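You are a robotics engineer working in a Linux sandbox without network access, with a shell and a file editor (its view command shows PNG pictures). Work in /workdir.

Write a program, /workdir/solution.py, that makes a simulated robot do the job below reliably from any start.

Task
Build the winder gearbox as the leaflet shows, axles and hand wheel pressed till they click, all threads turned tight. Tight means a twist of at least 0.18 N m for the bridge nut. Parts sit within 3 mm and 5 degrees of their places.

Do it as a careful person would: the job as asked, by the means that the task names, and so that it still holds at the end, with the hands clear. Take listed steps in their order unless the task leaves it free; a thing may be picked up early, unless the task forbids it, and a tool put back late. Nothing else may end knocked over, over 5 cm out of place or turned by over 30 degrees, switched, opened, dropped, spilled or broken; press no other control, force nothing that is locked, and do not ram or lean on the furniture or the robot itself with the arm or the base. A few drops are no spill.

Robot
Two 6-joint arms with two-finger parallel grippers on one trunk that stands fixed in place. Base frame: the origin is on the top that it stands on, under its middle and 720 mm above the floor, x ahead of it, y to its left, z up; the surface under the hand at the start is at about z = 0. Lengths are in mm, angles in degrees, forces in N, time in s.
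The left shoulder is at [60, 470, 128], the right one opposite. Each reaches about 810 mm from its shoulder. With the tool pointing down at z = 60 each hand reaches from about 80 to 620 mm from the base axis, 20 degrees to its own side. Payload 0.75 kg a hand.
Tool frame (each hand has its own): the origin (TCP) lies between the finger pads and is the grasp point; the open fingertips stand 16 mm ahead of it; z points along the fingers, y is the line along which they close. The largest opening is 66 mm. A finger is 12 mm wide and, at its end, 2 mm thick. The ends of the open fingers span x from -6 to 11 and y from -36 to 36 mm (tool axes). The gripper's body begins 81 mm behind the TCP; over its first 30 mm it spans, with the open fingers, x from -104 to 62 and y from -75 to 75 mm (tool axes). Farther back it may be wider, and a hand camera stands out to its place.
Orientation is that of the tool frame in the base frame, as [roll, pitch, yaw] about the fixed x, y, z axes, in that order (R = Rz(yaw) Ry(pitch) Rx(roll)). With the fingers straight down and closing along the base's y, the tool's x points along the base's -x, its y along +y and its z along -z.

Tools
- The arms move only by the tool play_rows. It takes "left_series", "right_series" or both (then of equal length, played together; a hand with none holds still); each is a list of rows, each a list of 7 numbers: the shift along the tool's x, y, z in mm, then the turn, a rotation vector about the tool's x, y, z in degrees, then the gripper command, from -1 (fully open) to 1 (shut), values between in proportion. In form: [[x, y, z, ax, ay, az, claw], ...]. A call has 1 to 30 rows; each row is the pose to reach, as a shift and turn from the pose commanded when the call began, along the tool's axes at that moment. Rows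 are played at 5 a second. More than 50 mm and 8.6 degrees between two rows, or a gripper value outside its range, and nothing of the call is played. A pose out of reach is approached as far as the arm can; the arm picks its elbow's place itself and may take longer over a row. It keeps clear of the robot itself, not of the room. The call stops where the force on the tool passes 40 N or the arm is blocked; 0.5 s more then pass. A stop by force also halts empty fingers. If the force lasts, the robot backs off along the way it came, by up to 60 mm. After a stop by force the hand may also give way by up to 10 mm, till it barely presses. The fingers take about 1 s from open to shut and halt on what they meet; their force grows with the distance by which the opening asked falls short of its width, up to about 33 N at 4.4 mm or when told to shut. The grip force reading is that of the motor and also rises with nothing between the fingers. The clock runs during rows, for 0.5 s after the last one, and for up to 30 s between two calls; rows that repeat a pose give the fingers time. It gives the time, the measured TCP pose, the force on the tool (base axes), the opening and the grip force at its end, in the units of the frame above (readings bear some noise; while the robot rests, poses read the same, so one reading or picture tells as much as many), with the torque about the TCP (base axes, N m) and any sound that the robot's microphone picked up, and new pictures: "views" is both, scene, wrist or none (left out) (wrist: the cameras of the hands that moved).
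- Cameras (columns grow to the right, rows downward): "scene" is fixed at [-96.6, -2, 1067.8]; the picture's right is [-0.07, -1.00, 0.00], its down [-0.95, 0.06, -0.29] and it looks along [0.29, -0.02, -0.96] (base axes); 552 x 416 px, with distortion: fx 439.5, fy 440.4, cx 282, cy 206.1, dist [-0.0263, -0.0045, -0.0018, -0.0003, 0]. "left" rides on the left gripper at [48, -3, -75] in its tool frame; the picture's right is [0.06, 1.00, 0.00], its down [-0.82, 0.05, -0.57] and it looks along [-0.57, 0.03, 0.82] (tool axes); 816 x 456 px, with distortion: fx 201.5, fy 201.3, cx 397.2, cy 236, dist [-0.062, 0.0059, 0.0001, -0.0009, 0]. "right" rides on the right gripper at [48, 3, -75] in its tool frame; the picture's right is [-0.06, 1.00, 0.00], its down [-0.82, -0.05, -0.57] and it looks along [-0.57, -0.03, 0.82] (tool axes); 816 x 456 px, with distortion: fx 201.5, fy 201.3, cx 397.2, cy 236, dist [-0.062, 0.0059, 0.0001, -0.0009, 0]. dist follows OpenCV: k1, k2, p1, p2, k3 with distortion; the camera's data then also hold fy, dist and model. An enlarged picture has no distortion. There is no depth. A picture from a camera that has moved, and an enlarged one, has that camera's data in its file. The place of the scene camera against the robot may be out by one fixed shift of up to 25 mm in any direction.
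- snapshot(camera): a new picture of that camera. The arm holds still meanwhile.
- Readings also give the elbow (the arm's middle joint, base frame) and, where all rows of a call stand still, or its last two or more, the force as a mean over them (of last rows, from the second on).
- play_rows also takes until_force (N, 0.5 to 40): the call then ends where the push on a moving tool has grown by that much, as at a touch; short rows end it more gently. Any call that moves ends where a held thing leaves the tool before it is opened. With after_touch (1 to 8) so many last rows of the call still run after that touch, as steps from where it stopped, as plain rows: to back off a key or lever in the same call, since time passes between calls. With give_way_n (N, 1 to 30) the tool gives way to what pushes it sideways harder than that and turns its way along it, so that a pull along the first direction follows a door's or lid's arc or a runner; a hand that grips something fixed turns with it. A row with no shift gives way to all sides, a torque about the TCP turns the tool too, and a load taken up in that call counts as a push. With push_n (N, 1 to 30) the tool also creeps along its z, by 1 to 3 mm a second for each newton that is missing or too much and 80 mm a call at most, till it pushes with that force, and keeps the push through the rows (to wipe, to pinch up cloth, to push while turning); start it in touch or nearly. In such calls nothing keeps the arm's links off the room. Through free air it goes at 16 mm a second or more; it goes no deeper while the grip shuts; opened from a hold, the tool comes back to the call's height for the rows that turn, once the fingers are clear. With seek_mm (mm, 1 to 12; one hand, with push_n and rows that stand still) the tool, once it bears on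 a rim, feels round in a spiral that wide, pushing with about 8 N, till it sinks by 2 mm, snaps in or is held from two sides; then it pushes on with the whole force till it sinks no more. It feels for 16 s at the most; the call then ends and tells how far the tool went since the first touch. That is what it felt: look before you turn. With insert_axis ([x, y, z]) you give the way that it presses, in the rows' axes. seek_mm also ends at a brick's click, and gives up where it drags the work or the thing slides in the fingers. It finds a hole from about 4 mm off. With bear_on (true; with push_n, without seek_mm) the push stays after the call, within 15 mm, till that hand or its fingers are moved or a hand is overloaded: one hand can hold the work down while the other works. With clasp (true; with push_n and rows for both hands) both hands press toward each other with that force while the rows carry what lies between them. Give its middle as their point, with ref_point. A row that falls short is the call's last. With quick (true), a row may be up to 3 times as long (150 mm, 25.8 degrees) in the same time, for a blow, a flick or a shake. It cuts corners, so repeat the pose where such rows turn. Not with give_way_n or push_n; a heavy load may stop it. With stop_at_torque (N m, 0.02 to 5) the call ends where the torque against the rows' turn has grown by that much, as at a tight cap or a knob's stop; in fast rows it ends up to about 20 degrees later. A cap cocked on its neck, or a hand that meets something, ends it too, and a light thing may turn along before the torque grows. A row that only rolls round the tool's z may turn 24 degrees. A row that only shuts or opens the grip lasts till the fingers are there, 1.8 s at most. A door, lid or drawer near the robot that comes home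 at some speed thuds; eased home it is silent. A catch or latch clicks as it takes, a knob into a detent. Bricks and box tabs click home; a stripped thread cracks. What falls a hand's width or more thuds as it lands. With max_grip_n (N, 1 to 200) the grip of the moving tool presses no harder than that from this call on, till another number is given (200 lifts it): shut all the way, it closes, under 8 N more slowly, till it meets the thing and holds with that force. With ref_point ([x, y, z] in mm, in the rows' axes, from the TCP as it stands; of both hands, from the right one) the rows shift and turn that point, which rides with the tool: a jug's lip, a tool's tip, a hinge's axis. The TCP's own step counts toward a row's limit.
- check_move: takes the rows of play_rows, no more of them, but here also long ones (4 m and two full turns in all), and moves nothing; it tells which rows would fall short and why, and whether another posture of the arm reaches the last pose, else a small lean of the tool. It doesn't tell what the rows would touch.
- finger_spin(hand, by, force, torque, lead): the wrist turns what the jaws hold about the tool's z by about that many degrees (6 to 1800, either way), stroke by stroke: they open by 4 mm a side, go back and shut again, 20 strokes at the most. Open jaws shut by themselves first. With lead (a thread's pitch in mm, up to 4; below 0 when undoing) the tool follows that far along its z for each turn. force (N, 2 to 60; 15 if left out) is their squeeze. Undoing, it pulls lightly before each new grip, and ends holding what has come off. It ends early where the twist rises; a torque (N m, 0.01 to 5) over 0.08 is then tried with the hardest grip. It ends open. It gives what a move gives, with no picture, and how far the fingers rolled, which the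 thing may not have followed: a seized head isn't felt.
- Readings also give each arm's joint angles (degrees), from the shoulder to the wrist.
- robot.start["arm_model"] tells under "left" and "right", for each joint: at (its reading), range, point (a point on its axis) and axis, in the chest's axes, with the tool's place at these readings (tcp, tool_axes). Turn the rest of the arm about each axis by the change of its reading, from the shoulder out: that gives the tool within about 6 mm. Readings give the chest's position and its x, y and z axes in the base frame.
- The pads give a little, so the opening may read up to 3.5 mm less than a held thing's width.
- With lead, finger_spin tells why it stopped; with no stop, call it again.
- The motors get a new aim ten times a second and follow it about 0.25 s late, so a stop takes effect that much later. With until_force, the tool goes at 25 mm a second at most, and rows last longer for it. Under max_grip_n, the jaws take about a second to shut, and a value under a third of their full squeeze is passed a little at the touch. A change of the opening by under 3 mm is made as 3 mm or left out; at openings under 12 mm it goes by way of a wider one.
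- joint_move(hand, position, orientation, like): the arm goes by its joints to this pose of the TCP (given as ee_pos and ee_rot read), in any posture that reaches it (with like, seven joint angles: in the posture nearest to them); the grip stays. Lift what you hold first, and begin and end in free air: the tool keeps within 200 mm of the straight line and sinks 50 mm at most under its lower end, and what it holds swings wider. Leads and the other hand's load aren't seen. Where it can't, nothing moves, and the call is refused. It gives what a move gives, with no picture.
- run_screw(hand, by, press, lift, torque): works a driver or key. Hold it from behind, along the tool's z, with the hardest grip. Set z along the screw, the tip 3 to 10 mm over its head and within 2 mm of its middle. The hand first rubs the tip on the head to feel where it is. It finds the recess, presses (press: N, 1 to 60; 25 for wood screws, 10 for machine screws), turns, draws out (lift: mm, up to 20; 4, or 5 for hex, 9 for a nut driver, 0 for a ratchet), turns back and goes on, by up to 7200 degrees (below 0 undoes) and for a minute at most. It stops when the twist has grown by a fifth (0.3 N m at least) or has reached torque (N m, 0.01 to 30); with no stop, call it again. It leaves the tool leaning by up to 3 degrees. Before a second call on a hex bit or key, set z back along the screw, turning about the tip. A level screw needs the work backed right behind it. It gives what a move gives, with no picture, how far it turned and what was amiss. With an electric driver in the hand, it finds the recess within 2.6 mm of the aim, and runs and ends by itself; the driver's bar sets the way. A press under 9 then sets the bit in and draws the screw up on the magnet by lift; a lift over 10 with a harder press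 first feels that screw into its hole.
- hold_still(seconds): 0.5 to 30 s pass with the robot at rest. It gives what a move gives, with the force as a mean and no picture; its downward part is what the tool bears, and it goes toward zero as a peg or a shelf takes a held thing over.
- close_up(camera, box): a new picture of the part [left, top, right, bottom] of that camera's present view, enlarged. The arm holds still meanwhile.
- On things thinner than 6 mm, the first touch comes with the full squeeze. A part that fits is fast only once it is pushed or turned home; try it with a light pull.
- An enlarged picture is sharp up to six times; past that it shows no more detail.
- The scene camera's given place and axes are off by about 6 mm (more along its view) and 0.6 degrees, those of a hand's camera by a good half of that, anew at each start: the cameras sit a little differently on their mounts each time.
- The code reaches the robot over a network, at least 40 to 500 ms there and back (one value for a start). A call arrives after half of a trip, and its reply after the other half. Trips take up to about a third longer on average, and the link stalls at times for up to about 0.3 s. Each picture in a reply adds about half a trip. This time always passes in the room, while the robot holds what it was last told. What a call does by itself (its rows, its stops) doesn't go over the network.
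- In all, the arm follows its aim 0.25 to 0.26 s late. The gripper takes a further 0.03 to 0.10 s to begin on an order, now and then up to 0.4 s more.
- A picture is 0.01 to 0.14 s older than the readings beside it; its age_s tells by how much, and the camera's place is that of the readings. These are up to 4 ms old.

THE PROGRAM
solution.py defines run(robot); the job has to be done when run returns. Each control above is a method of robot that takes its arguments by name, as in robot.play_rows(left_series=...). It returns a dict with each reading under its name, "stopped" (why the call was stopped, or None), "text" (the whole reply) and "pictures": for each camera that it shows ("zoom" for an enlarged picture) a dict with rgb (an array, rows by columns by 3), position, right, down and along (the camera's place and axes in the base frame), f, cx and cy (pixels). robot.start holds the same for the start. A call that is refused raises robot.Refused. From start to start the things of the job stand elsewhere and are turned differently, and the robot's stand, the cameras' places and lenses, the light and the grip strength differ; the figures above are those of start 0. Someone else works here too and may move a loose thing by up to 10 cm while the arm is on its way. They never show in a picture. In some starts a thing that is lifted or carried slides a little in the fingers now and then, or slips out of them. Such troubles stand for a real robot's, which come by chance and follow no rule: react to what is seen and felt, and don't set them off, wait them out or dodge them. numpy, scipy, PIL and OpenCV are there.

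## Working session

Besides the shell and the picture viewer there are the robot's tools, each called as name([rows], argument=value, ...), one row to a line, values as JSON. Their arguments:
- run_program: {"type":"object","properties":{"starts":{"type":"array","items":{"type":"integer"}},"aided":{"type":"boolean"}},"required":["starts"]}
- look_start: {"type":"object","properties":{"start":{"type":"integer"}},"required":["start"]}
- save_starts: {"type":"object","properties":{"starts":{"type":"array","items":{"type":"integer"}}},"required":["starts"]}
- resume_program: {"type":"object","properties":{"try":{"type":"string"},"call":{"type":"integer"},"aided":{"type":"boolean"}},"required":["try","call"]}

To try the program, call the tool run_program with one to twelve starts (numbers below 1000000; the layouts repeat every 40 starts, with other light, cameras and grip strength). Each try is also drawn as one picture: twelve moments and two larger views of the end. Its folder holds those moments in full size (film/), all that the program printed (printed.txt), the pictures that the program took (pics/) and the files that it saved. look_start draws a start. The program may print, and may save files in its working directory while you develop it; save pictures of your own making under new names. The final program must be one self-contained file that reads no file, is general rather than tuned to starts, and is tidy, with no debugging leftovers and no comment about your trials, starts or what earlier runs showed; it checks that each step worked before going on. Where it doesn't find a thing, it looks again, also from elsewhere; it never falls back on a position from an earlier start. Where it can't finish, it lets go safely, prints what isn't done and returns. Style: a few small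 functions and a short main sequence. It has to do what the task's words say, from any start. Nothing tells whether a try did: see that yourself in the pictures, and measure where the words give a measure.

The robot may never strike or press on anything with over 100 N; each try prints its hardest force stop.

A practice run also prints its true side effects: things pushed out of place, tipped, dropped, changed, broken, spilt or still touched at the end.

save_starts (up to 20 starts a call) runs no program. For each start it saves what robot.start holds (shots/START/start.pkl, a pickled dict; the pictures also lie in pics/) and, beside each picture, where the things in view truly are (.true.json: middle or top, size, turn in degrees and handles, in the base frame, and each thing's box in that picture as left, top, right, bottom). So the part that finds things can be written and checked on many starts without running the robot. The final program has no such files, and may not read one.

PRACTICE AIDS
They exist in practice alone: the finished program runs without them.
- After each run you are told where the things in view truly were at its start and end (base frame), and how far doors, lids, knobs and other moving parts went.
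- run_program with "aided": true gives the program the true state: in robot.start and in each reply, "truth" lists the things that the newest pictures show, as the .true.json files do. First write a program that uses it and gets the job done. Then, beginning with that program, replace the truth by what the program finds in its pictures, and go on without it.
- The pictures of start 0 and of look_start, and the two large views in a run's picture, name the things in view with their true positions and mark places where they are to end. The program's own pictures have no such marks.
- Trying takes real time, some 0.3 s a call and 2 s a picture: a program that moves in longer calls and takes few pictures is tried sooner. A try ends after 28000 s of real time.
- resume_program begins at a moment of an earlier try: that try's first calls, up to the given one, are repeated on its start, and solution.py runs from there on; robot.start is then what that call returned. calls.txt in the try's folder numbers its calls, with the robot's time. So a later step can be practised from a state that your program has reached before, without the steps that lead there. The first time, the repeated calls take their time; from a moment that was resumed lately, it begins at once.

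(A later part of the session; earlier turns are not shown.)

```bash
cd /workdir && cat src/h_job.py
```

```text
# ---------------------------------------------------------------- the bench

Step = namedtuple("Step", "name x z entry")  # a seat on the bed, and the height at which the part meets its pin
LEAFLET = [*(Step("axle", i * PITCH, AXLE_FOOT, BED_TOP) for i in range(-2, 3)),
           Step("short spacer", 0, 16, 70), Step("medium spacer", PITCH, 16, 70), Step("long spacer", 2 * PITCH, 16, 70),
           Step("input gear", -2 * PITCH, 16, 70), Step("double gear", -PITCH, 16, 70), Step("double gear", 0, 25, 70),
           Step("double gear", PITCH, 34, 70), Step("output gear", 2 * PITCH, 43, 70),
           Step("pillar", -STUD_X, 16, 78), Step("pillar", STUD_X, 16, 78), Step("bridge", 0, 64, 78),
           Step("nut", -STUD_X, 70, 78), Step("nut", STUD_X, 70, 78), Step("hand wheel", -2 * PITCH, 75, 83)]


class Bench:
    """The two arms and all that is known to stand on the table."""

    def __init__(self, robot):
        readings = dict(robot.start)
        self.arms = [Arm(robot, side, readings) for side in (1, -1)]
        self.bed, self.rack = Thing("bed", NOWHERE), Thing("rack", NOWHERE)
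        self.backdrop, self.rests, self.tours, self.calibrated = 340, [], 0, False
        self.last, self.loose, self.slack_nuts = LEAFLET[0], 0, 0
        self.things = [self.bed, self.rack, *(Thing("stud", shift(x, 0, BED_TOP), self.bed) for x in (-STUD_X, STUD_X)),
                       *(Thing("axle", shift(38 * i, 0, AXLE_FOOT), self.rack) for i in range(-2, 3)),
                       *(Thing(step.name, NOWHERE) for step in LEAFLET if step.name != "axle")]

    def others(self, part):
        return [thing for thing in self.things if thing is not part]

    def family(self, part):
        """The part and what rides on it, but for what may turn its teeth any way."""
        return [part] + [thing for thing in self.things if thing.base is part and not thing.shape.toothed]

    def is_free(self, place):
        return all(thing.gap(place + UP) > 5 for thing in self.things)

    def held(self, arm):
        return next((thing for thing in self.things if thing.base is arm), None)

    def open_steps(self):
        """What is left to do, in order; the farthest axle hole comes first, so that the nearer ones can pass axles on."""
        steps = [step for step in LEAFLET if all(thing.step != step for thing in self.things)]
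        axles = sorted((step for step in steps if step.name == "axle"),
                       key=lambda step: -norm(carry(self.bed.T, (step.x, 0, 0)) - SHOULDER))
        return axles + steps[len(axles):]

    def unclicked(self):
        fits = [thing for thing in self.things if thing.step and thing.name in ("axle", "hand wheel")]
        return fits if sum(arm.clicks for arm in self.arms) + self.loose < len(fits) else []

    def make_way(self, arm):
        """Parks the other arm; a stop of either arm shifts the commands of both, so both are sent afresh."""
        for other in self.arms:
            parking = downward((250, 470 * other.side, 230), 180)
            if other is not arm and norm((other.T - parking)[:3, 3]) > 40:
                other.travel(parking, rest=0)
                for each in self.arms:
                    each.astray = True

    def tour(self):
        """Pictures of the whole table top, taken from other places each time."""
        aside = (0, 0, 30, -25)[self.tours % 4]
        self.tours += 1
        for arm in [arm for arm in self.arms if not self.held(arm)]:
            self.make_way(arm)
            arm.opening = 66
            for x, y in ((320, 120), (125, 100), (135, 260), (320, 300), (300, 500)):
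                arm.travel(downward((x, (y + aside) * arm.side, 270), 180 + aside), rest=4)
                yield arm.look()


# ---------------------------------------------------------------- handling


def holds(arm, part):
    return abs(arm.width + 1.5 - GRIPS[part.name].width) < 2.7


def approach(move, part, height):
    """The hand's pose with the fingertips so high above the part's foot."""
    yaw = move.pick_yaw
    if part.name == "bridge":
        yaw += wrap(2 * (heading(part.T[:3, 0]) - yaw)) / 2
    return hand_at(part.place + UP * height, yaw, move.lean) @ shift(TIP[0] * (part.name == "nut"), 0, 0)


def hover(bench, move, part):
    bench.make_way(move.arm)
    move.arm.opening = GRIPS[part.name].width + 12
    move.arm.travel(approach(move, part, CLEAR + 5 - part.place[2]), rest=4)


def pick(bench, move, part):
    arm, grip = move.arm, GRIPS[part.name]
    hover(bench, move, part)
    for reach, height, step in ((12, part.shape.height + 8, 20), (3, grip.height, 8)):
        if not locate(bench, arm, part, reach):
            raise Trouble(f"the {part.name} is not where it was")
        arm.lower(approach(move, part, height), step, rest=4 if reach > 3 else 2)
    arm.grip(0)
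    held = inv(arm.T) @ part.T
    P('gripped', arm.width, carry(inv(held), TIP))
    if not holds(arm, part):
        raise Trouble(f"the fingers missed the {part.name}")
    held[1, 3] -= carry(held, UP * grip.height)[1]
    part.origin, part.base, part.at, part.step = part.T, arm, held, None
    part.place_yaw, part.lean = move.place_yaw, move.lean
    arm.glide(pose(UP * 20) @ arm.T, rest=0)
    arm.glide(pose(UP * max(0, CLEAR - part.place[2])) @ arm.T, step=30, rest=0)


def let_go(arm, part, base, T):
    arm.glide(arm.T, rest=0)
    arm.grip(arm.width + 12, max_grip_n=200)
    part.base = base
    part.T = T
    arm.rise(CLEAR + 15, rest=3)


def turned_to_place(part, place):
    """The pose that the held part gets at this place when the hand turns as planned."""
    return pose(place, (0, 0, heading((downward(place, part.place_yaw, part.lean) @ part.at)[:3, 0])))


def set_down(bench, part, T):
    """Stands the held part on the table."""
    arm = part.base
    arm.travel(pose(UP * CLEAR) @ T @ inv(part.at), rest=0)
    arm.glide(pose(UP * 18) @ T @ inv(part.at), step=25, rest=4)
    see_held(arm.look(part.cage(8)), part)
    arm.lower(pose(UP * 5) @ T @ inv(part.at))
    arm.glide(pose(-UP - arm.lag) @ T @ inv(part.at), step=3)
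    let_go(arm, part, None, T)


FEELERS = (0, 0), (0, 0), (1.3, 0), (-1.3, 0), (0, 1.3), (0, -1.3), (2.5, 0), (-2.5, 0), (3.7, 0), (-3.7, 0)


class Fitting:
    """A held part on its way to its seat on the bed."""

    def __init__(self, bench, part, step):
        self.bench, self.arm, self.part, self.step = bench, part.base, part, step
        self.arm.snapped = False

    @property
    def seat(self):
        """The part's pose on the bed: turned as the hand was planned to stand, and so that its teeth mesh."""
        bed, place = self.bench.bed.T, (self.step.x, 0, self.step.z)
        yaw = heading((inv(bed) @ turned_to_place(self.part, carry(bed, place)))[:3, 0]) * (self.part.name != "bridge")
        for gear in self.bench.things if "gear" in self.part.name else ():
            if gear.step and gear.shape.toothed and abs(gear.step.x + PITCH - self.step.x) < 1:
                yaw -= wrap(24 * yaw + 12 * heading(gear.at[:3, 0]) + 180) / 24
        return pose(place, (0, 0, yaw))

    @property
    def height(self):
        return carry(inv(self.bench.bed.T), self.part.place)[2]

    @property
    def clicked(self):
        return self.part.name == "axle" and self.arm.snapped

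    @property
    def entered(self):
        return self.clicked or self.height < self.step.entry - (1.2 if self.part.name == "nut" else 3.5)

    def hand(self, z, turn=0):
        return self.bench.bed.T @ shift(0, 0, z - self.step.z) @ self.seat @ spin(2, turn) @ inv(self.part.at)

    def come_over(self):
        self.bench.make_way(self.arm)
        self.arm.travel(self.hand(max(CLEAR, self.step.entry + 34)), rest=0)

    def line_up(self, above):
        """Holds the part over its seat and looks at both in one picture."""
        arm, part, bed = self.arm, self.part, self.bench.bed
        arm.glide(self.hand(self.step.entry + above), step=12, rest=4)
        if part.name == "input gear":
            arm.grip(0, max_grip_n=3)
        if not holds(arm, part):
            raise Trouble(f"the {part.name} has slipped")
        view = arm.look(np.vstack([part.cage(6), carry(bed.T, grid(42, 84) + (self.step.x, 0, BED_TOP))]))
        see_held(view, part)
        see_bed(self.bench, view)

    def touch(self, aside):
        """Lowers the part onto its pin or hole, so far off the middle."""
        point, entry = self.part.at[:3, 3], self.step.entry
        self.arm.lower(self.hand(entry + 5) @ shift(*aside, 0), rest=2)
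        self.arm.dip(point, carry(self.hand(entry) @ shift(*aside, 0), point), 7)

    def gauge(self):
        """The part rests at the entry's height, which tells how far off it sits along the camera's line of sight."""
        sight = self.part.place - carry(self.arm.T, self.arm.mount[:3, 3])
        tip('gauge', self)
        self.part.T = pose(sight * (self.step.entry - self.height) / sight[2]) @ self.part.T
        self.arm.glide(self.hand(self.step.entry + 14), rest=0)

    def coax(self):
        """Works a part that has caught on the bevel further in."""
        arm = self.arm
        for force in (0, 0, 12, 0) if self.part.name != "input gear" else (0,):
            if self.entered:
                break
            if force:
                arm.glide(arm.T, rest=0)
                arm.push(force, self.part.place)
            else:
                arm.glide(pose(-UP * (3 + max(0, arm.lag[2]))) @ arm.T, step=2)
            tip('coax', self)

    def enter(self):
        """Starts the part on its pin or in its hole, feeling round if it does not go at once."""
        part = self.part
        for aside in FEELERS:
            self.line_up(30 if part.name == "axle" else 18)
            if part.name == "nut":
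                self.touch((0, 4.5))
                self.gauge()
            self.touch(aside)
            tip('enter', self)
            self.coax()
            if part.name == "input gear":
                see_held(self.arm.look(part.cage(12)), part)
            if self.entered:
                return
            if self.height > self.step.entry + 2:
                self.gauge()
        raise Trouble(f"the {part.name} does not go on")

    def drop(self):
        """Lets the part fall the last bit onto its pin, which a push aside would spring out of the bed."""
        arm, entry = self.arm, self.step.entry
        self.line_up(18)
        self.line_up(7)
        for _ in range(8):
            if not 2 < self.height - entry < 5:
                arm.glide(pose(UP * np.clip(entry + 3.5 - self.height, -2, 2)) @ arm.T, step=1)
            point = self.part.at[:3, 3]
            arm.centre(point, carry(self.hand(self.height), point), 0.35)
            tip('drop', self)
            if self.height - entry < 6 and norm(carry(inv(self.bench.bed.T @ self.seat), self.part.place)[:2]) < 0.4:
                break
        arm.grip(arm.width + 5)

    def sink(self):
        """Lowers the part to its seat; a gear that lands on its neighbour's teeth is lifted and turned a little."""
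        for turn, depth in ((0, 1), (5, 1), (-5, 1), (0, 5), (7.5, 5)):
            if turn and self.part.shape.toothed:
                self.arm.glide(self.hand(self.height + 3, turn), step=2, rest=1)
            self.arm.glide(self.hand(self.step.z - depth, turn * self.part.shape.toothed), step=8)
            tip('down' if (turn, depth) == (0, 1) else int(turn), self)
            if self.clicked or self.height < self.step.z + 4:
                return
        raise Trouble(f"the {self.part.name} does not go down")

    def release(self):
        let_go(self.arm, self.part, self.bench.bed, self.bench.bed.T @ self.seat)


THREAD = 2170  # degrees that a nut turns from the top of its stud down to the bridge
TIGHT = 0.27  # N m, with a margin for the reading's noise


def wrench(arm, drag):
    """Leans on the turn degree by degree; returns whether the twist outgrew the wrist's own drag by enough."""
    for _ in range(15):
        arm.roll(arm.command[5] + 1, 2)
        if arm.reading("moment")[2] > drag + TIGHT:
            return True
    return False


def tighten(arm, nut):
    """Runs the held nut down its stud, stroke by stroke; returns whether it came tight."""
    start, turned, drag = arm.T, 0, [0.15]
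    lowering = max(0, carry(inv(nut.T), carry(start, TIP))[2] - 5)
    arm.play([np.r_[arm.aim(pose(-2 * UP) @ start)[:5], arm.command[5]]])
    for _ in range(12):
        begun = arm.q[5]
        try:
            if arm.roll(150, 10.1 if turned < THREAD - 320 else 2.5, stop_at_torque=0.15):
                drag.append(arm.reading("moment")[2])
            elif turned + arm.q[5] - begun > THREAD - 600 and wrench(arm, np.median(drag)):
                P('tight', turned + arm.q[5] - begun, arm.reading('moment')[2], np.array(drag), carry(inv(start), arm.T[:3, 3]))
                return True
        except Trouble as trouble:
            print("Taking the nut afresh:", trouble)
        turned += arm.q[5] - begun
        P('turned', turned, carry(inv(start), arm.T[:3, 3]), arm.reading('ft_force'), arm.reading('moment')[2])
        grasp = pose(-UP * (lowering + min(turned, THREAD) / 360)) @ start
        arm.grip(38)
        if arm.astray:
            arm.rise(CLEAR + 15)
            arm.travel(pose(UP * 20) @ grasp)
            arm.lower(grasp)
        arm.play([np.r_[arm.aim(pose(-2 * UP) @ grasp)[:5], arm.command[5]]])
        arm.roll(-150, 22)
        arm.grip(0)
        if not holds(arm, nut):
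            break
    return False


def press(bench, part):
    """Presses on a part's top with the shut fingertips; returns whether it is home and has stayed so.

    The hand wheel is met with one edge, right on its middle, or the gear under it would pry its axle loose."""
    wheel = part.name == "hand wheel"
    lean, point = (3, TIP + (4, 0, 0)) if wheel else (0, TIP)

    def top(above=0):
        return carry(part.T, UP * (part.shape.height + above))

    def hand(above, aside=0):
        return downward(top(above) + aside, yaw, lean) @ pose(-point)

    _, yaw, arm = min(((*stance(bench, arm, top(), Grip(0, 0), lean, ALL_ROUND, part), arm) for arm in bench.arms), key=first)
    P('press', part.name, part.at[0, 3], arm.name, yaw)
    bench.make_way(arm)
    arm.opening, arm.snapped, pops = 0, False, arm.pops
    arm.travel(hand(35), rest=4)
    view = arm.look(carry(bench.bed.T, grid(42, 84) + (part.at[0, 3], 0, 40)))
    see_bed(bench, view)
    leaning = np.zeros(3) if wheel else see_top(bench, view, part)[1]
    P('leaning', leaning)
    arm.lower(hand(20, leaning))
    arm.lower(hand(5, leaning), rest=2)
    arm.dip(point, top(1.5) + leaning, 0)
    if norm(leaning) > 2 and arm.click(top(), 3) and not arm.snapped:
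        arm.centre(point, top(1), 1)
    met = arm.click(top(), 36 if wheel else 26)
    P('pushed', (carry(arm.T, point) - top()) @ arm.T[:3, :3])
    arm.ease(top())
    arm.rise(CLEAR + 15)
    return met and arm.pops == pops


# ---------------------------------------------------------------- the job


def fetch(bench, step):
    """Takes up a part for this step; what is out of one hand's reach is passed on by way of a stop."""
    for straight in (False, True):
        goal = bench.bed.T @ shift(step.x, 0, step.z)
        parts = [t for t in bench.things if t.name == step.name and not t.step and t.place[2] > NOWHERE[2, 3] / 2]
        if not parts:
            raise Trouble(f"the {step.name} is not to be seen")
        part = min(parts, key=lambda part: best_move(bench, part, part.T, goal, LEANS).cost)
        move = next_move(bench, part, goal, straight)
        P('move', part.name, part.place, move.cost, move.arm.name, move[2:5], move.goal is goal)
        pick(bench, move, part)
        if move.goal is goal:
            return part
        if part.name == "axle":
            fitting = Fitting(bench, part, LEAFLET[round(carry(inv(bench.bed.T), move.goal[:3, 3])[0] / PITCH) + 2])
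            fitting.come_over()
            fitting.enter()
            fitting.release()
            part.step = fitting.step if fitting.clicked else None
        else:
            set_down(bench, part, turned_to_place(part, move.goal[:3, 3]))
    raise Trouble(f"the {step.name} is out of reach")


def install(bench, step):
    part = next(filter(None, map(bench.held, bench.arms)), None) or fetch(bench, step)
    arm, fitting = part.base, Fitting(bench, part, step)
    checkpoint(bench, 'held')
    try:
        fitting.come_over()
        if part.name == "hand wheel":
            fitting.drop()
        else:
            fitting.enter()
        if part.name not in ("input gear", "nut", "hand wheel") and not fitting.clicked:
            fitting.sink()
        if part.name == "axle":
            arm.click(part.place, 19)
    except Trouble as trouble:
        P('SLIP?', trouble, arm.width)
        fell_on = not holds(arm, part) and norm((part.place - carry(bench.bed.T, (step.x, 0, 0)))[:2]) < 10
        if not (fell_on or fitting.clicked):
            raise
    try:
        if part.name == "nut":
            bench.slack_nuts += 1
            bench.slack_nuts -= tighten(arm, part)
    finally:
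        part.step, bench.last = step, step
        fitting.release()
    see_seated(bench, arm, part)


def click_home(bench):
    """Presses what may have come loose, nearest to the last work first, till every fit has clicked and stayed so."""
    covered = any(thing.name == "input gear" and thing.step for thing in bench.things)
    parts = [part for part in bench.unclicked() if not (covered and part.step == LEAFLET[0])]
    for part in sorted(parts, key=lambda part: (abs(part.step.x - bench.last.x), part.name == "axle")):
        for _ in range(4):
            if not bench.unclicked() or press(bench, part):
                break
    if bench.unclicked():
        P('TROUBLE loose')
        bench.loose += 1


def clear_hands(bench):
    """Lifts both hands out of the work and notes what they have lost."""
    for arm in bench.arms:
        part = bench.held(arm)
        if part and not holds(arm, part):
            part.lose()
        if not bench.held(arm):
            arm.grip(min(66, arm.width + 12), max_grip_n=200)
        if carry(arm.T, TIP)[2] < CLEAR + 60:
            arm.rise(CLEAR + 60)


def build(bench):
    while bench.unclicked() or bench.open_steps():
        checkpoint(bench, 'click' if bench.unclicked() else bench.open_steps()[0])
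        if bench.unclicked() and not any(map(bench.held, bench.arms)):
            click_home(bench)
        else:
            install(bench, bench.open_steps()[0])


def work(bench):
    """Builds; after a setback it looks the table over and goes on."""
    for _ in range(LIMIT):
        try:
            if not bench.calibrated:
                calibrate(bench)
            survey(bench)
            build(bench)
            return
        except Trouble as trouble:
            print("Setback:", trouble)
            P('TROUBLE', trouble)
            clear_hands(bench)


def withdraw(bench):
    """Puts back what is still held and parks both hands."""
    clear_hands(bench)
    for part in filter(None, map(bench.held, bench.arms)):
        set_down(bench, part, part.origin)
    bench.make_way(None)


def main(bench):
    for stage in (work, withdraw):
        try:
            stage(bench)
        except Trouble as trouble:
            print("Stopped:", trouble)
    undone = [f"fitting the {step.name}" for step in bench.open_steps()]
    if bench.loose or bench.unclicked():
        undone.append("clicking every axle and the hand wheel home")
    if bench.slack_nuts:
        undone.append("turning both nuts tight")
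    print("Not done: " + ", ".join(undone) if undone else "The gearbox is built.")
    P('DONE' if not undone else 'TROUBLE undone %s' % undone[:2])
```

```bash
cd /workdir && cat src/a_math.py src/b_shapes.py src/c_vision.py
```

```text
import re
from collections import namedtuple
from itertools import product

import cv2
import numpy as np
from numpy.linalg import inv, norm
from scipy.ndimage import gaussian_filter1d
from scipy.optimize import least_squares
from scipy.spatial.transform import Rotation

UP = np.array([0.0, 0.0, 1.0])

# ---------------------------------------------------------------- poses (mm, degrees)


def pose(place=(0, 0, 0), turn=(0, 0, 0)):
    """A 4 x 4 pose from a place and a rotation vector."""
    T = np.eye(4)
    T[:3, :3] = cv2.Rodrigues(np.radians(np.array(turn, float)))[0]
    T[:3, 3] = place
    return T


def shift(x, y, z):
    return pose((x, y, z))


def spin(axis, angle):
    return pose(turn=np.eye(3)[axis] * angle)


def twist(x):
    return pose(x[:3], x[3:6])


def untwist(T):
    return np.r_[T[:3, 3], Rotation.from_matrix(T[:3, :3]).as_rotvec(degrees=True)]


def carry(T, points):
    return np.asarray(points, float) @ T[:3, :3].T + T[:3, 3]


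def unit(v):
    return v / (norm(v, axis=-1, keepdims=True) + 1e-12)


def heading(v):
    return np.degrees(np.arctan2(v[1], v[0]))


def wrap(angle):
    return (angle + 180) % 360 - 180


def downward(place, yaw, lean=0):
    """Fingers down, the camera on the side `yaw`; `lean` tips the fingers away from it."""
    return pose(place, (0, 0, yaw)) @ spin(0, 180) @ spin(1, -lean)


# ---------------------------------------------------------------- arm geometry

SHOULDER = np.array([60.0, 470.0, 128.0])
UPPER_ARM, FOREARM, HAND = np.hypot(300, 60), 300.0, 199.7
CRANK = np.degrees(np.arctan2(60, 300))
STIFFNESS = np.array([0.75, 4.4, 4.0, 0.18, 0.65, 0.18])  # N m per degree
FRICTION = np.array([0.35, 0.65, 0.6, 0.2, 0.2, 0.35])  # degrees that a joint trails its aim
WRIST = np.array([0, 0, 0, 1, 1, 1])
MOUNT = {1: twist([47.6, -2.9, -74.1, -28.07, -26.45, 83.63]),
         -1: twist([48.0, 3.05, -74.7, -26.86, -28.53, 90.21])}


def links(q, side):
    """The frames after each joint: waist, shoulder, elbow, forearm roll, wrist pitch, tool roll."""
    frames = [pose(SHOULDER * [1, side, 1], (0, 0, q[0]))]
    for step in (spin(1, q[1]), pose((60, 0, 300), (0, q[2] - 90, 0)),
                 pose((FOREARM, 0, 0), (q[3], 0, 0)), spin(1, q[4]),
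                 spin(1, 90) @ pose((0, 0, HAND), (0, 0, q[5]))):
        frames.append(frames[-1] @ step)
    return frames


def tool_at(q, side):
    return links(q, side)[-1]


def wrist_of(T, side):
    return T[:3, 3] - HAND * T[:3, 2] - SHOULDER * [1, side, 1]


def joints_for(T, side):
    wrist = wrist_of(T, side)
    span = norm(wrist)

    def corner(a, b, c):
        return np.degrees(np.arccos(np.clip((a * a + b * b - c * c) / (2 * a * b), -1, 1)))

    waist = heading(wrist)
    shoulder = heading((wrist[2], norm(wrist[:2]))) - corner(UPPER_ARM, span, FOREARM) - CRANK
    elbow = 180 - corner(UPPER_ARM, FOREARM, span) + CRANK
    rest = inv(spin(2, waist) @ spin(1, shoulder + elbow - 90)) @ T @ spin(1, -90)
    return np.r_[waist, shoulder, elbow, Rotation.from_matrix(rest[:3, :3]).as_euler("XYX", degrees=True)]


def sag(q):
    """How far each motor's aim must lead its joint to bear the arm's weight."""
    waist, *_, tool = links(q, 1)
    out, across = tool[:3, 2] @ waist[:3, :2]
    upper, fore = np.sin(np.radians(q[1] + CRANK)), np.sin(np.radians(q[1] + q[2]))
    return np.array([0, -0.45 * upper - 0.9 * fore - 0.3 * out, -0.63 * fore - 0.2 * out,
                     0.6 * across, -0.25 * out, 0])


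def levers(q, side, point):
    """Which way and how far this point moves for a degree of each joint."""
    return np.radians([np.cross(frame[:3, axis], point - frame[:3, 3])
                       for frame, axis in zip(links(q, side), (2, 1, 1, 0, 1, 2))])


# ---------------------------------------------------------------- shapes

Tier = namedtuple("Tier", "foot top radius bevel teeth", defaults=(0, None))


def strokes(corners, spacing=1.0):
    """Points along a chain of corners, each with its direction, as rows of six."""
    corners = np.asarray(corners, float)
    rows = []
    for a, b in zip(corners, corners[1:]):
        count = max(1, round(norm(b - a) / spacing))
        rows += [np.r_[a + (b - a) * (i + 0.5) / count, unit(b - a)] for i in range(count)]
    return np.array(rows)


def circle(radius, z, x=0.0):
    a = np.linspace(0, 2 * np.pi, int(20 + 3 * radius), endpoint=False)
    return np.c_[x + radius * np.cos(a), radius * np.sin(a), z + 0 * a, -np.sin(a), np.cos(a), 0 * a]


def toothed(count, flank, z):
    """The rim of a toothed face with a gap at angle 0; `flank` runs from a tooth's middle on, as (pitches, radius)."""
    pitches, r = np.transpose([(-s, r) for s, r in flank[:0:-1]] + flank)
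    angles = 2 * np.pi / count * (np.arange(count)[:, None] + 0.5 + pitches)
    return np.vstack([strokes(np.c_[r * np.cos(a), r * np.sin(a), z + 0 * a], 2) for a in angles])


class Turned:
    """A round part standing on its foot: tiers about a bore with a bevelled mouth."""

    def __init__(self, *tiers, bore=0.0, mouth=0.0):
        self.tiers, self.bore = tiers, bore + mouth
        self.height, self.radius = tiers[-1].top, max(tier.radius for tier in tiers)
        self.half = np.array([self.radius, self.radius, self.height / 2])
        self.face = max(tiers, key=lambda tier: tier.radius).top
        self.patch = circle((bore + tiers[-1].radius) / 2, self.height)[:, :3]
        teeth = [tier.teeth[0] for tier in tiers if tier.teeth]
        self.toothed = bool(teeth)
        self.turns = np.arange(0, 360 / min(teeth), 90 / max(teeth)) if teeth else [0]
        rims = [circle(self.bore, self.height)] if bore else []
        rims += [circle(bore, self.height - mouth)] if mouth else []
        for foot, top, radius, bevel, teeth in tiers:
            if teeth:
                rims.append(toothed(*teeth, top))
            else:
                rims += [circle(radius, foot), circle(radius - bevel, top)]
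                rims += [circle(radius, top - bevel)] if bevel else []
        self.rims = np.vstack(rims)

    def edges(self, eye):
        found = [self.rims]
        for tier in self.tiers:
            for side in (1, -1) if not tier.teeth else ():
                a = np.arctan2(eye[1], eye[0]) + side * np.arccos(min(1, tier.radius / norm(eye[:2])))
                x, y = tier.radius * np.cos(a), tier.radius * np.sin(a)
                found.append(strokes([(x, y, tier.foot), (x, y, tier.top - tier.bevel)], 1.5))
        return np.vstack(found)

    def gap(self, p):
        r, z = np.hypot(p[..., 0], p[..., 1]), p[..., 2]
        outside = [np.max([r - radius, foot - z, z - top, (r - radius + z - top + bevel) / 2], axis=0)
                   for foot, top, radius, bevel, _ in self.tiers]
        return np.maximum(np.min(outside, axis=0), self.bore - r if self.bore else -r - 9)


class Plate:
    """A slab with rounded corners and circles, as (x, radius), on its top."""

    def __init__(self, length, width, foot, height, corner, circles=()):
        self.half = np.array([length, width, height]) / 2
        self.height = self.face = height
        self.patch, self.turns, self.toothed = circle(10, height)[:, :3], np.arange(-2.1, 2.2, 0.7), False
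        x, y = self.half[:2]
        sides = [strokes(ends, 3) for z in (foot, height) for s in (1, -1)
                 for ends in ([(corner - x, s * y, z), (x - corner, s * y, z)],
                              [(s * x, corner - y, z), (s * x, y - corner, z)])]
        self.rims = np.vstack(sides + [circle(radius, height, at) for at, radius in circles])

    def edges(self, eye):
        return self.rims

    def gap(self, p):
        return (abs(p - UP * self.half) - self.half).max(-1)


class Fingers:
    """Both fingers in the tool frame, at some opening."""

    def __init__(self, width):
        self.width = width

    def edges(self, eye):
        return np.vstack([strokes((chain + [0, self.width / 2, 0]) * [1, s, 1])
                          for s in (1, -1) for chain in FINGER_EDGES])

    def gap(self, p):
        x, y, back = p[..., 0], abs(p[..., 1]) - self.width / 2, TIP[2] - p[..., 2]
        return np.max([-back, back - 100, 0.105 * back - y, y - np.interp(back, (0, 56, 96), (2, 26, 30)),
                       np.interp(back, (0, 70), (TIP[0] - 5, -29)) - x,
                       x - np.interp(back, (0, 54, 70), (TIP[0] + 5, 20, 30))], axis=0)


TIP = np.array([3.1, 0.0, 16.7])
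FINGER_EDGES = TIP + [[(5, 2, 0), (10.5, 14.3, -28)], [(5, 0, 0), (-5, 0, 0)], [(-5, 0, 0), (-11.7, 1.85, -20)]]

PITCH, STUD_X, BED_TOP, AXLE_FOOT, REST_TOP = 36.35, 115.0, 16.0, 6.0, 12.0
WHEEL_TEETH = 24, [(0, 25.7), (0.075, 25.7), (0.225, 24), (0.3, 21.5), (0.5, 21.5)]
PINION_TEETH = 12, [(0, 13.7), (0.06, 13.7), (0.225, 12), (0.26, 9.5), (0.5, 9.5)]
LOBES = 12, [(0, 13), (0.3, 11.9), (0.5, 11.7)]


def tube(height):
    return Turned(Tier(0, height, 6.5, 0.4), bore=3.15, mouth=0.6)


SHAPES = {
    "bed": Plate(260, 76.1, 2.6, BED_TOP, 8, [(i * PITCH, 3) for i in range(-2, 3)]
                 + [(i * PITCH, radius) for i in (-2, 2) for radius in (14.15, 16.95)]),
    "bridge": Plate(256, 30, 0, 6, 10, [(x, 3.45) for x in (-STUD_X, -PITCH, 0, PITCH, 2 * PITCH, STUD_X)] + [(-2 * PITCH, 7.45)]),
    "rack": Plate(190, 40, 0, 24, 4), "rest": Plate(170, 46, 0, 12, 2),
    "stud": Turned(Tier(0, 62, 3, 1.2)),
    "axle": Turned(Tier(1.2, 64, 3, 1.2)),
    "short spacer": tube(9), "medium spacer": tube(18), "long spacer": tube(27), "pillar": tube(48),
    "input gear": Turned(Tier(0, 8, 13.7, 0, PINION_TEETH), Tier(8, 59, 7, 0.4), Tier(59, 67, 5, 0.4),
                         bore=3.15, mouth=0.5),
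    "double gear": Turned(Tier(0, 8, 25.7, 0, WHEEL_TEETH), Tier(8, 17, 13.7, 0, PINION_TEETH), bore=3.15),
    "output gear": Turned(Tier(0, 8, 25.7, 0, WHEEL_TEETH), Tier(8, 20, 15.3), bore=3.15),
    "nut": Turned(Tier(0, 4, 6.5), Tier(4, 15, 13, 0, LOBES), bore=3.15),
    "hand wheel": Turned(Tier(0, 15, 21, 2)),
}


NOWHERE = shift(0, 0, -999)


class Thing:
    """A shape at a pose; with a `base`, the pose is reckoned from that thing and rides with it."""

    def __init__(self, name, at, base=None, shape=None):
        self.name, self.at, self.base, self.shape = name, at, base, shape or SHAPES[name]
        self.step = None

    @property
    def T(self):
        return self.at if self.base is None else self.base.T @ self.at

    @T.setter
    def T(self, T):
        self.at = T if self.base is None else inv(self.base.T) @ T

    def lose(self):
        self.at, self.base, self.step = NOWHERE, None, None

    def gap(self, points):
        """Roughly how far these points lie outside of it."""
        return self.shape.gap(carry(inv(self.T), points))

    @property
    def place(self):
        return self.T[:3, 3]

    def cage(self, margin):
        """The corners of a box round it."""
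        x, y = self.shape.half[:2] + margin
        return carry(self.T, [(i * x, j * y, z) for i in (1, -1) for j in (1, -1) for z in (0, self.shape.height)])


# ---------------------------------------------------------------- pictures


class View:
    """A picture taken from the pose T, with the fingers that stand in it."""

    def __init__(self, picture, T, fingers):
        self.rgb = picture["rgb"].astype(np.float32) + 8
        self.f = np.array([picture["f"], picture.get("fy", picture["f"])])
        self.centre = np.array([picture["cx"], picture["cy"]])
        self.T, self.fingers, self.slopes = T, fingers, {}
        self.size, self.white = np.array(self.rgb.shape[1::-1]), np.percentile(self.rgb[::4, ::4], 90, axis=(0, 1))

    def pixels(self, points, camera=None):
        p = carry(inv(self.T if camera is None else camera), points)
        return np.clip(p[..., :2] / np.maximum(p[..., 2:], 1e-3), -9, 9) * self.f + self.centre

    def sample(self, uv, image=None):
        """Colours at an array of pixels, NaN outside the picture."""
        uv = uv.astype(np.float32)
        return cv2.remap(self.rgb if image is None else image, uv[..., 0], uv[..., 1], cv2.INTER_LINEAR,
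                         borderMode=cv2.BORDER_CONSTANT, borderValue=(np.nan,) * 4)

    def plan(self, z):
        """A map of what lies at the height z round the picture's middle: its cells and their log colours."""
        ray = self.T[:3, :3] @ np.r_[(self.size / 2 - self.centre) / self.f, 1]
        cells = self.T[:3, 3] + ray * (z - self.T[2, 3]) / ray[2] + square(270)
        return cells, np.log(self.sample(self.pixels(cells)))

    def hides(self, points, screens):
        """Which points lie outside the picture, or behind the fingers or one of `screens`."""
        rays = points[:, None] + unit(self.T[:3, 3] - points)[:, None] * SIGHT_STEPS[:, None]
        hidden = (abs(self.pixels(points) / self.size - 0.5) > 0.495).any(1)
        for thing in screens:
            hidden |= (thing.gap(rays) < -0.05).any(1)
        return hidden | (self.fingers.gap(rays) < 0.3).any(1)

    def outline(self, things, screens=()):
        """The edges of these things that should show."""
        found = [moved(thing.T, thing.shape.edges(carry(inv(thing.T), self.T[:3, 3]))) for thing in things]
        edges = np.vstack(found)
        return edges[~self.hides(edges[:, :3], {*things, *screens})]

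    def across(self, edges):
        """Each edge point's pixel, the way across the edge there, and the pixels per mm."""
        uv = self.pixels(edges[:, :3])
        along = self.pixels(edges[:, :3] + 0.1 * edges[:, 3:]) - uv
        depth = carry(inv(self.T), edges[:, :3])[:, 2:]
        return uv, unit(along[:, ::-1] * [1, -1]), self.f[0] / np.maximum(depth, 10)


SIGHT_STEPS = np.r_[0.5, 1, 2, 3, np.arange(4, 60, 2), np.arange(60, 260, 5)]


def moved(T, edges):
    return np.c_[carry(T, edges[:, :3]), edges[:, 3:] @ T[:3, :3].T]


def trace(view, edges, reach):
    """Finds each edge within `reach` mm: its pixel, and the way across it, scaled to mm and by trust."""
    uv, normal, scale = view.across(edges)
    offsets = np.arange(-reach - 1, reach + 1, 0.1)
    line = uv[:, None] + (normal * scale)[:, None] * offsets[:, None]
    aside = (normal[:, ::-1] * [1, -1] * scale)[:, None]
    colours = np.mean([view.sample(line + aside * s) for s in (-0.25, 0, 0.25)], axis=0)
    sigma = max(1.2, 10 / np.median(scale))
    slope = np.nan_to_num(norm(gaussian_filter1d(colours, sigma, axis=1, order=1), axis=2))
    contrast = np.nan_to_num(2.5 * sigma * slope / gaussian_filter1d(colours.mean(2), sigma, axis=1))
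    peak = (slope >= np.roll(slope, 1, 1)) & (slope > np.roll(slope, -1, 1)) & (abs(offsets) < reach)
    merit = peak * np.minimum(contrast, 0.3) * np.exp(-(offsets / reach) ** 2)
    rows, best = np.arange(len(uv)), np.clip(merit.argmax(1), 1, len(offsets) - 2)
    a, b, c = (slope[rows, best + i] for i in (-1, 0, 1))
    offset = offsets[best] + 0.1 * np.clip((a - c) / (2 * (a - 2 * b + c) - 1e-9), -1, 1)
    trust = (merit[rows, best] > 0) * np.clip(contrast[rows, best] / 0.15 - 0.3, 0, 1)
    return uv + normal * scale * offset[:, None], normal / scale * trust[:, None]


def fit(view, T, edges, doubt, reaches=(1.5, 1.0, 0.6, 0.4)):
    """Refines the pose T of what has these edges; `doubt` is how far each freedom may be off.

    Returns the pose and the share of the edges that were met."""
    if len(edges) < 12:
        return T, 0.0
    edges, x = moved(inv(T), edges), np.zeros(6)
    for reach in reaches:
        uv, normal = trace(view, moved(T @ twist(x), edges), reach)

        def misfit(x):
            off = view.pixels(carry(T @ twist(x), edges[:, :3])) - uv
            return np.r_[(off * normal).sum(1), 0.05 * len(edges) ** 0.5 * x / doubt]

        x = least_squares(misfit, x, loss=lambda z: lenient(z, len(edges)), f_scale=reach / 3, max_nfev=20).x
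    trust = norm(normal * view.across(moved(T @ twist(x), edges))[2], axis=1)
    return T @ twist(x), np.mean(trust * (abs(misfit(x)[:-6]) < 0.25 * trust))


def lenient(z, count):
    """A loss that forgives outliers among the first `count` residuals only."""
    loss = np.array([z, np.ones_like(z), np.zeros_like(z)])
    t = 1 + z[:count]
    loss[:, :count] = np.log(t), 1 / t, -1 / t ** 2
    return loss


def match(view, edges, moves, blur):
    """How well the picture bears out these edges, shifted by each of `moves`: up to 1."""
    if len(edges) < 12:
        return np.zeros(len(moves))
    _, normal, scale = view.across(edges)
    sigma = max(0.8, round(2 * blur * np.median(scale)) / 2)
    if sigma not in view.slopes:
        smooth = cv2.GaussianBlur(np.log(view.rgb), (0, 0), sigma)
        view.slopes[sigma] = [cv2.Sobel(smooth, -1, i, 1 - i) * sigma * 0.3 for i in (1, 0)]
    uv = view.pixels(edges[:, :3] + moves[:, None])
    gx, gy = (np.nan_to_num(view.sample(uv, slope)) for slope in view.slopes[sigma])
    across, whole = ((gx * normal[:, :1] + gy * normal[:, 1:]) ** 2).sum(2), (gx ** 2 + gy ** 2).sum(2)
    return ((2 * across - whole) / (whole + 0.08 ** 2)).mean(1)


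def grid(reach, step):
    x, y = np.meshgrid(*[np.arange(-reach, reach + step / 2, step)] * 2)
    return np.c_[x.ravel(), y.ravel(), 0 * x.ravel()]


def square(reach):
    """The cells of a map."""
    count = int(reach / 1.5)
    return grid(count * 1.5, 1.5).reshape(2 * count + 1, -1, 3)


def resemblance(field, pattern):
    """How like the pattern a map is round each cell, up to 1."""
    def mean(image, kernel):
        return cv2.filter2D(image.astype(np.float32), -1, kernel / kernel.sum())

    known, filled = ~np.isnan(field), np.nan_to_num(field)
    shares, means, squares = ([mean(image, np.maximum(sign * pattern, 0)) for sign in (1, -1)]
                              for image in (known, filled, filled ** 2))
    seen = np.minimum(*shares) > 0.8
    means, squares = (np.array(sums) / np.maximum(shares, 0.5) for sums in (means, squares))
    return seen * (means[0] - means[1]) / 2 / np.sqrt(abs(squares.mean(0) - means.mean(0) ** 2) + 0.05 ** 2)


def peaks(cells, scores, count):
    """The highest summits of a map, as (score, place)."""
    summits = np.where(scores >= cv2.dilate(scores, np.ones((11, 11))), scores, -1).ravel()
    return [(summits[i], cells.reshape(-1, 3)[i]) for i in np.argsort(-summits)[:count]]


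def first(pair):
    return pair[0]
```

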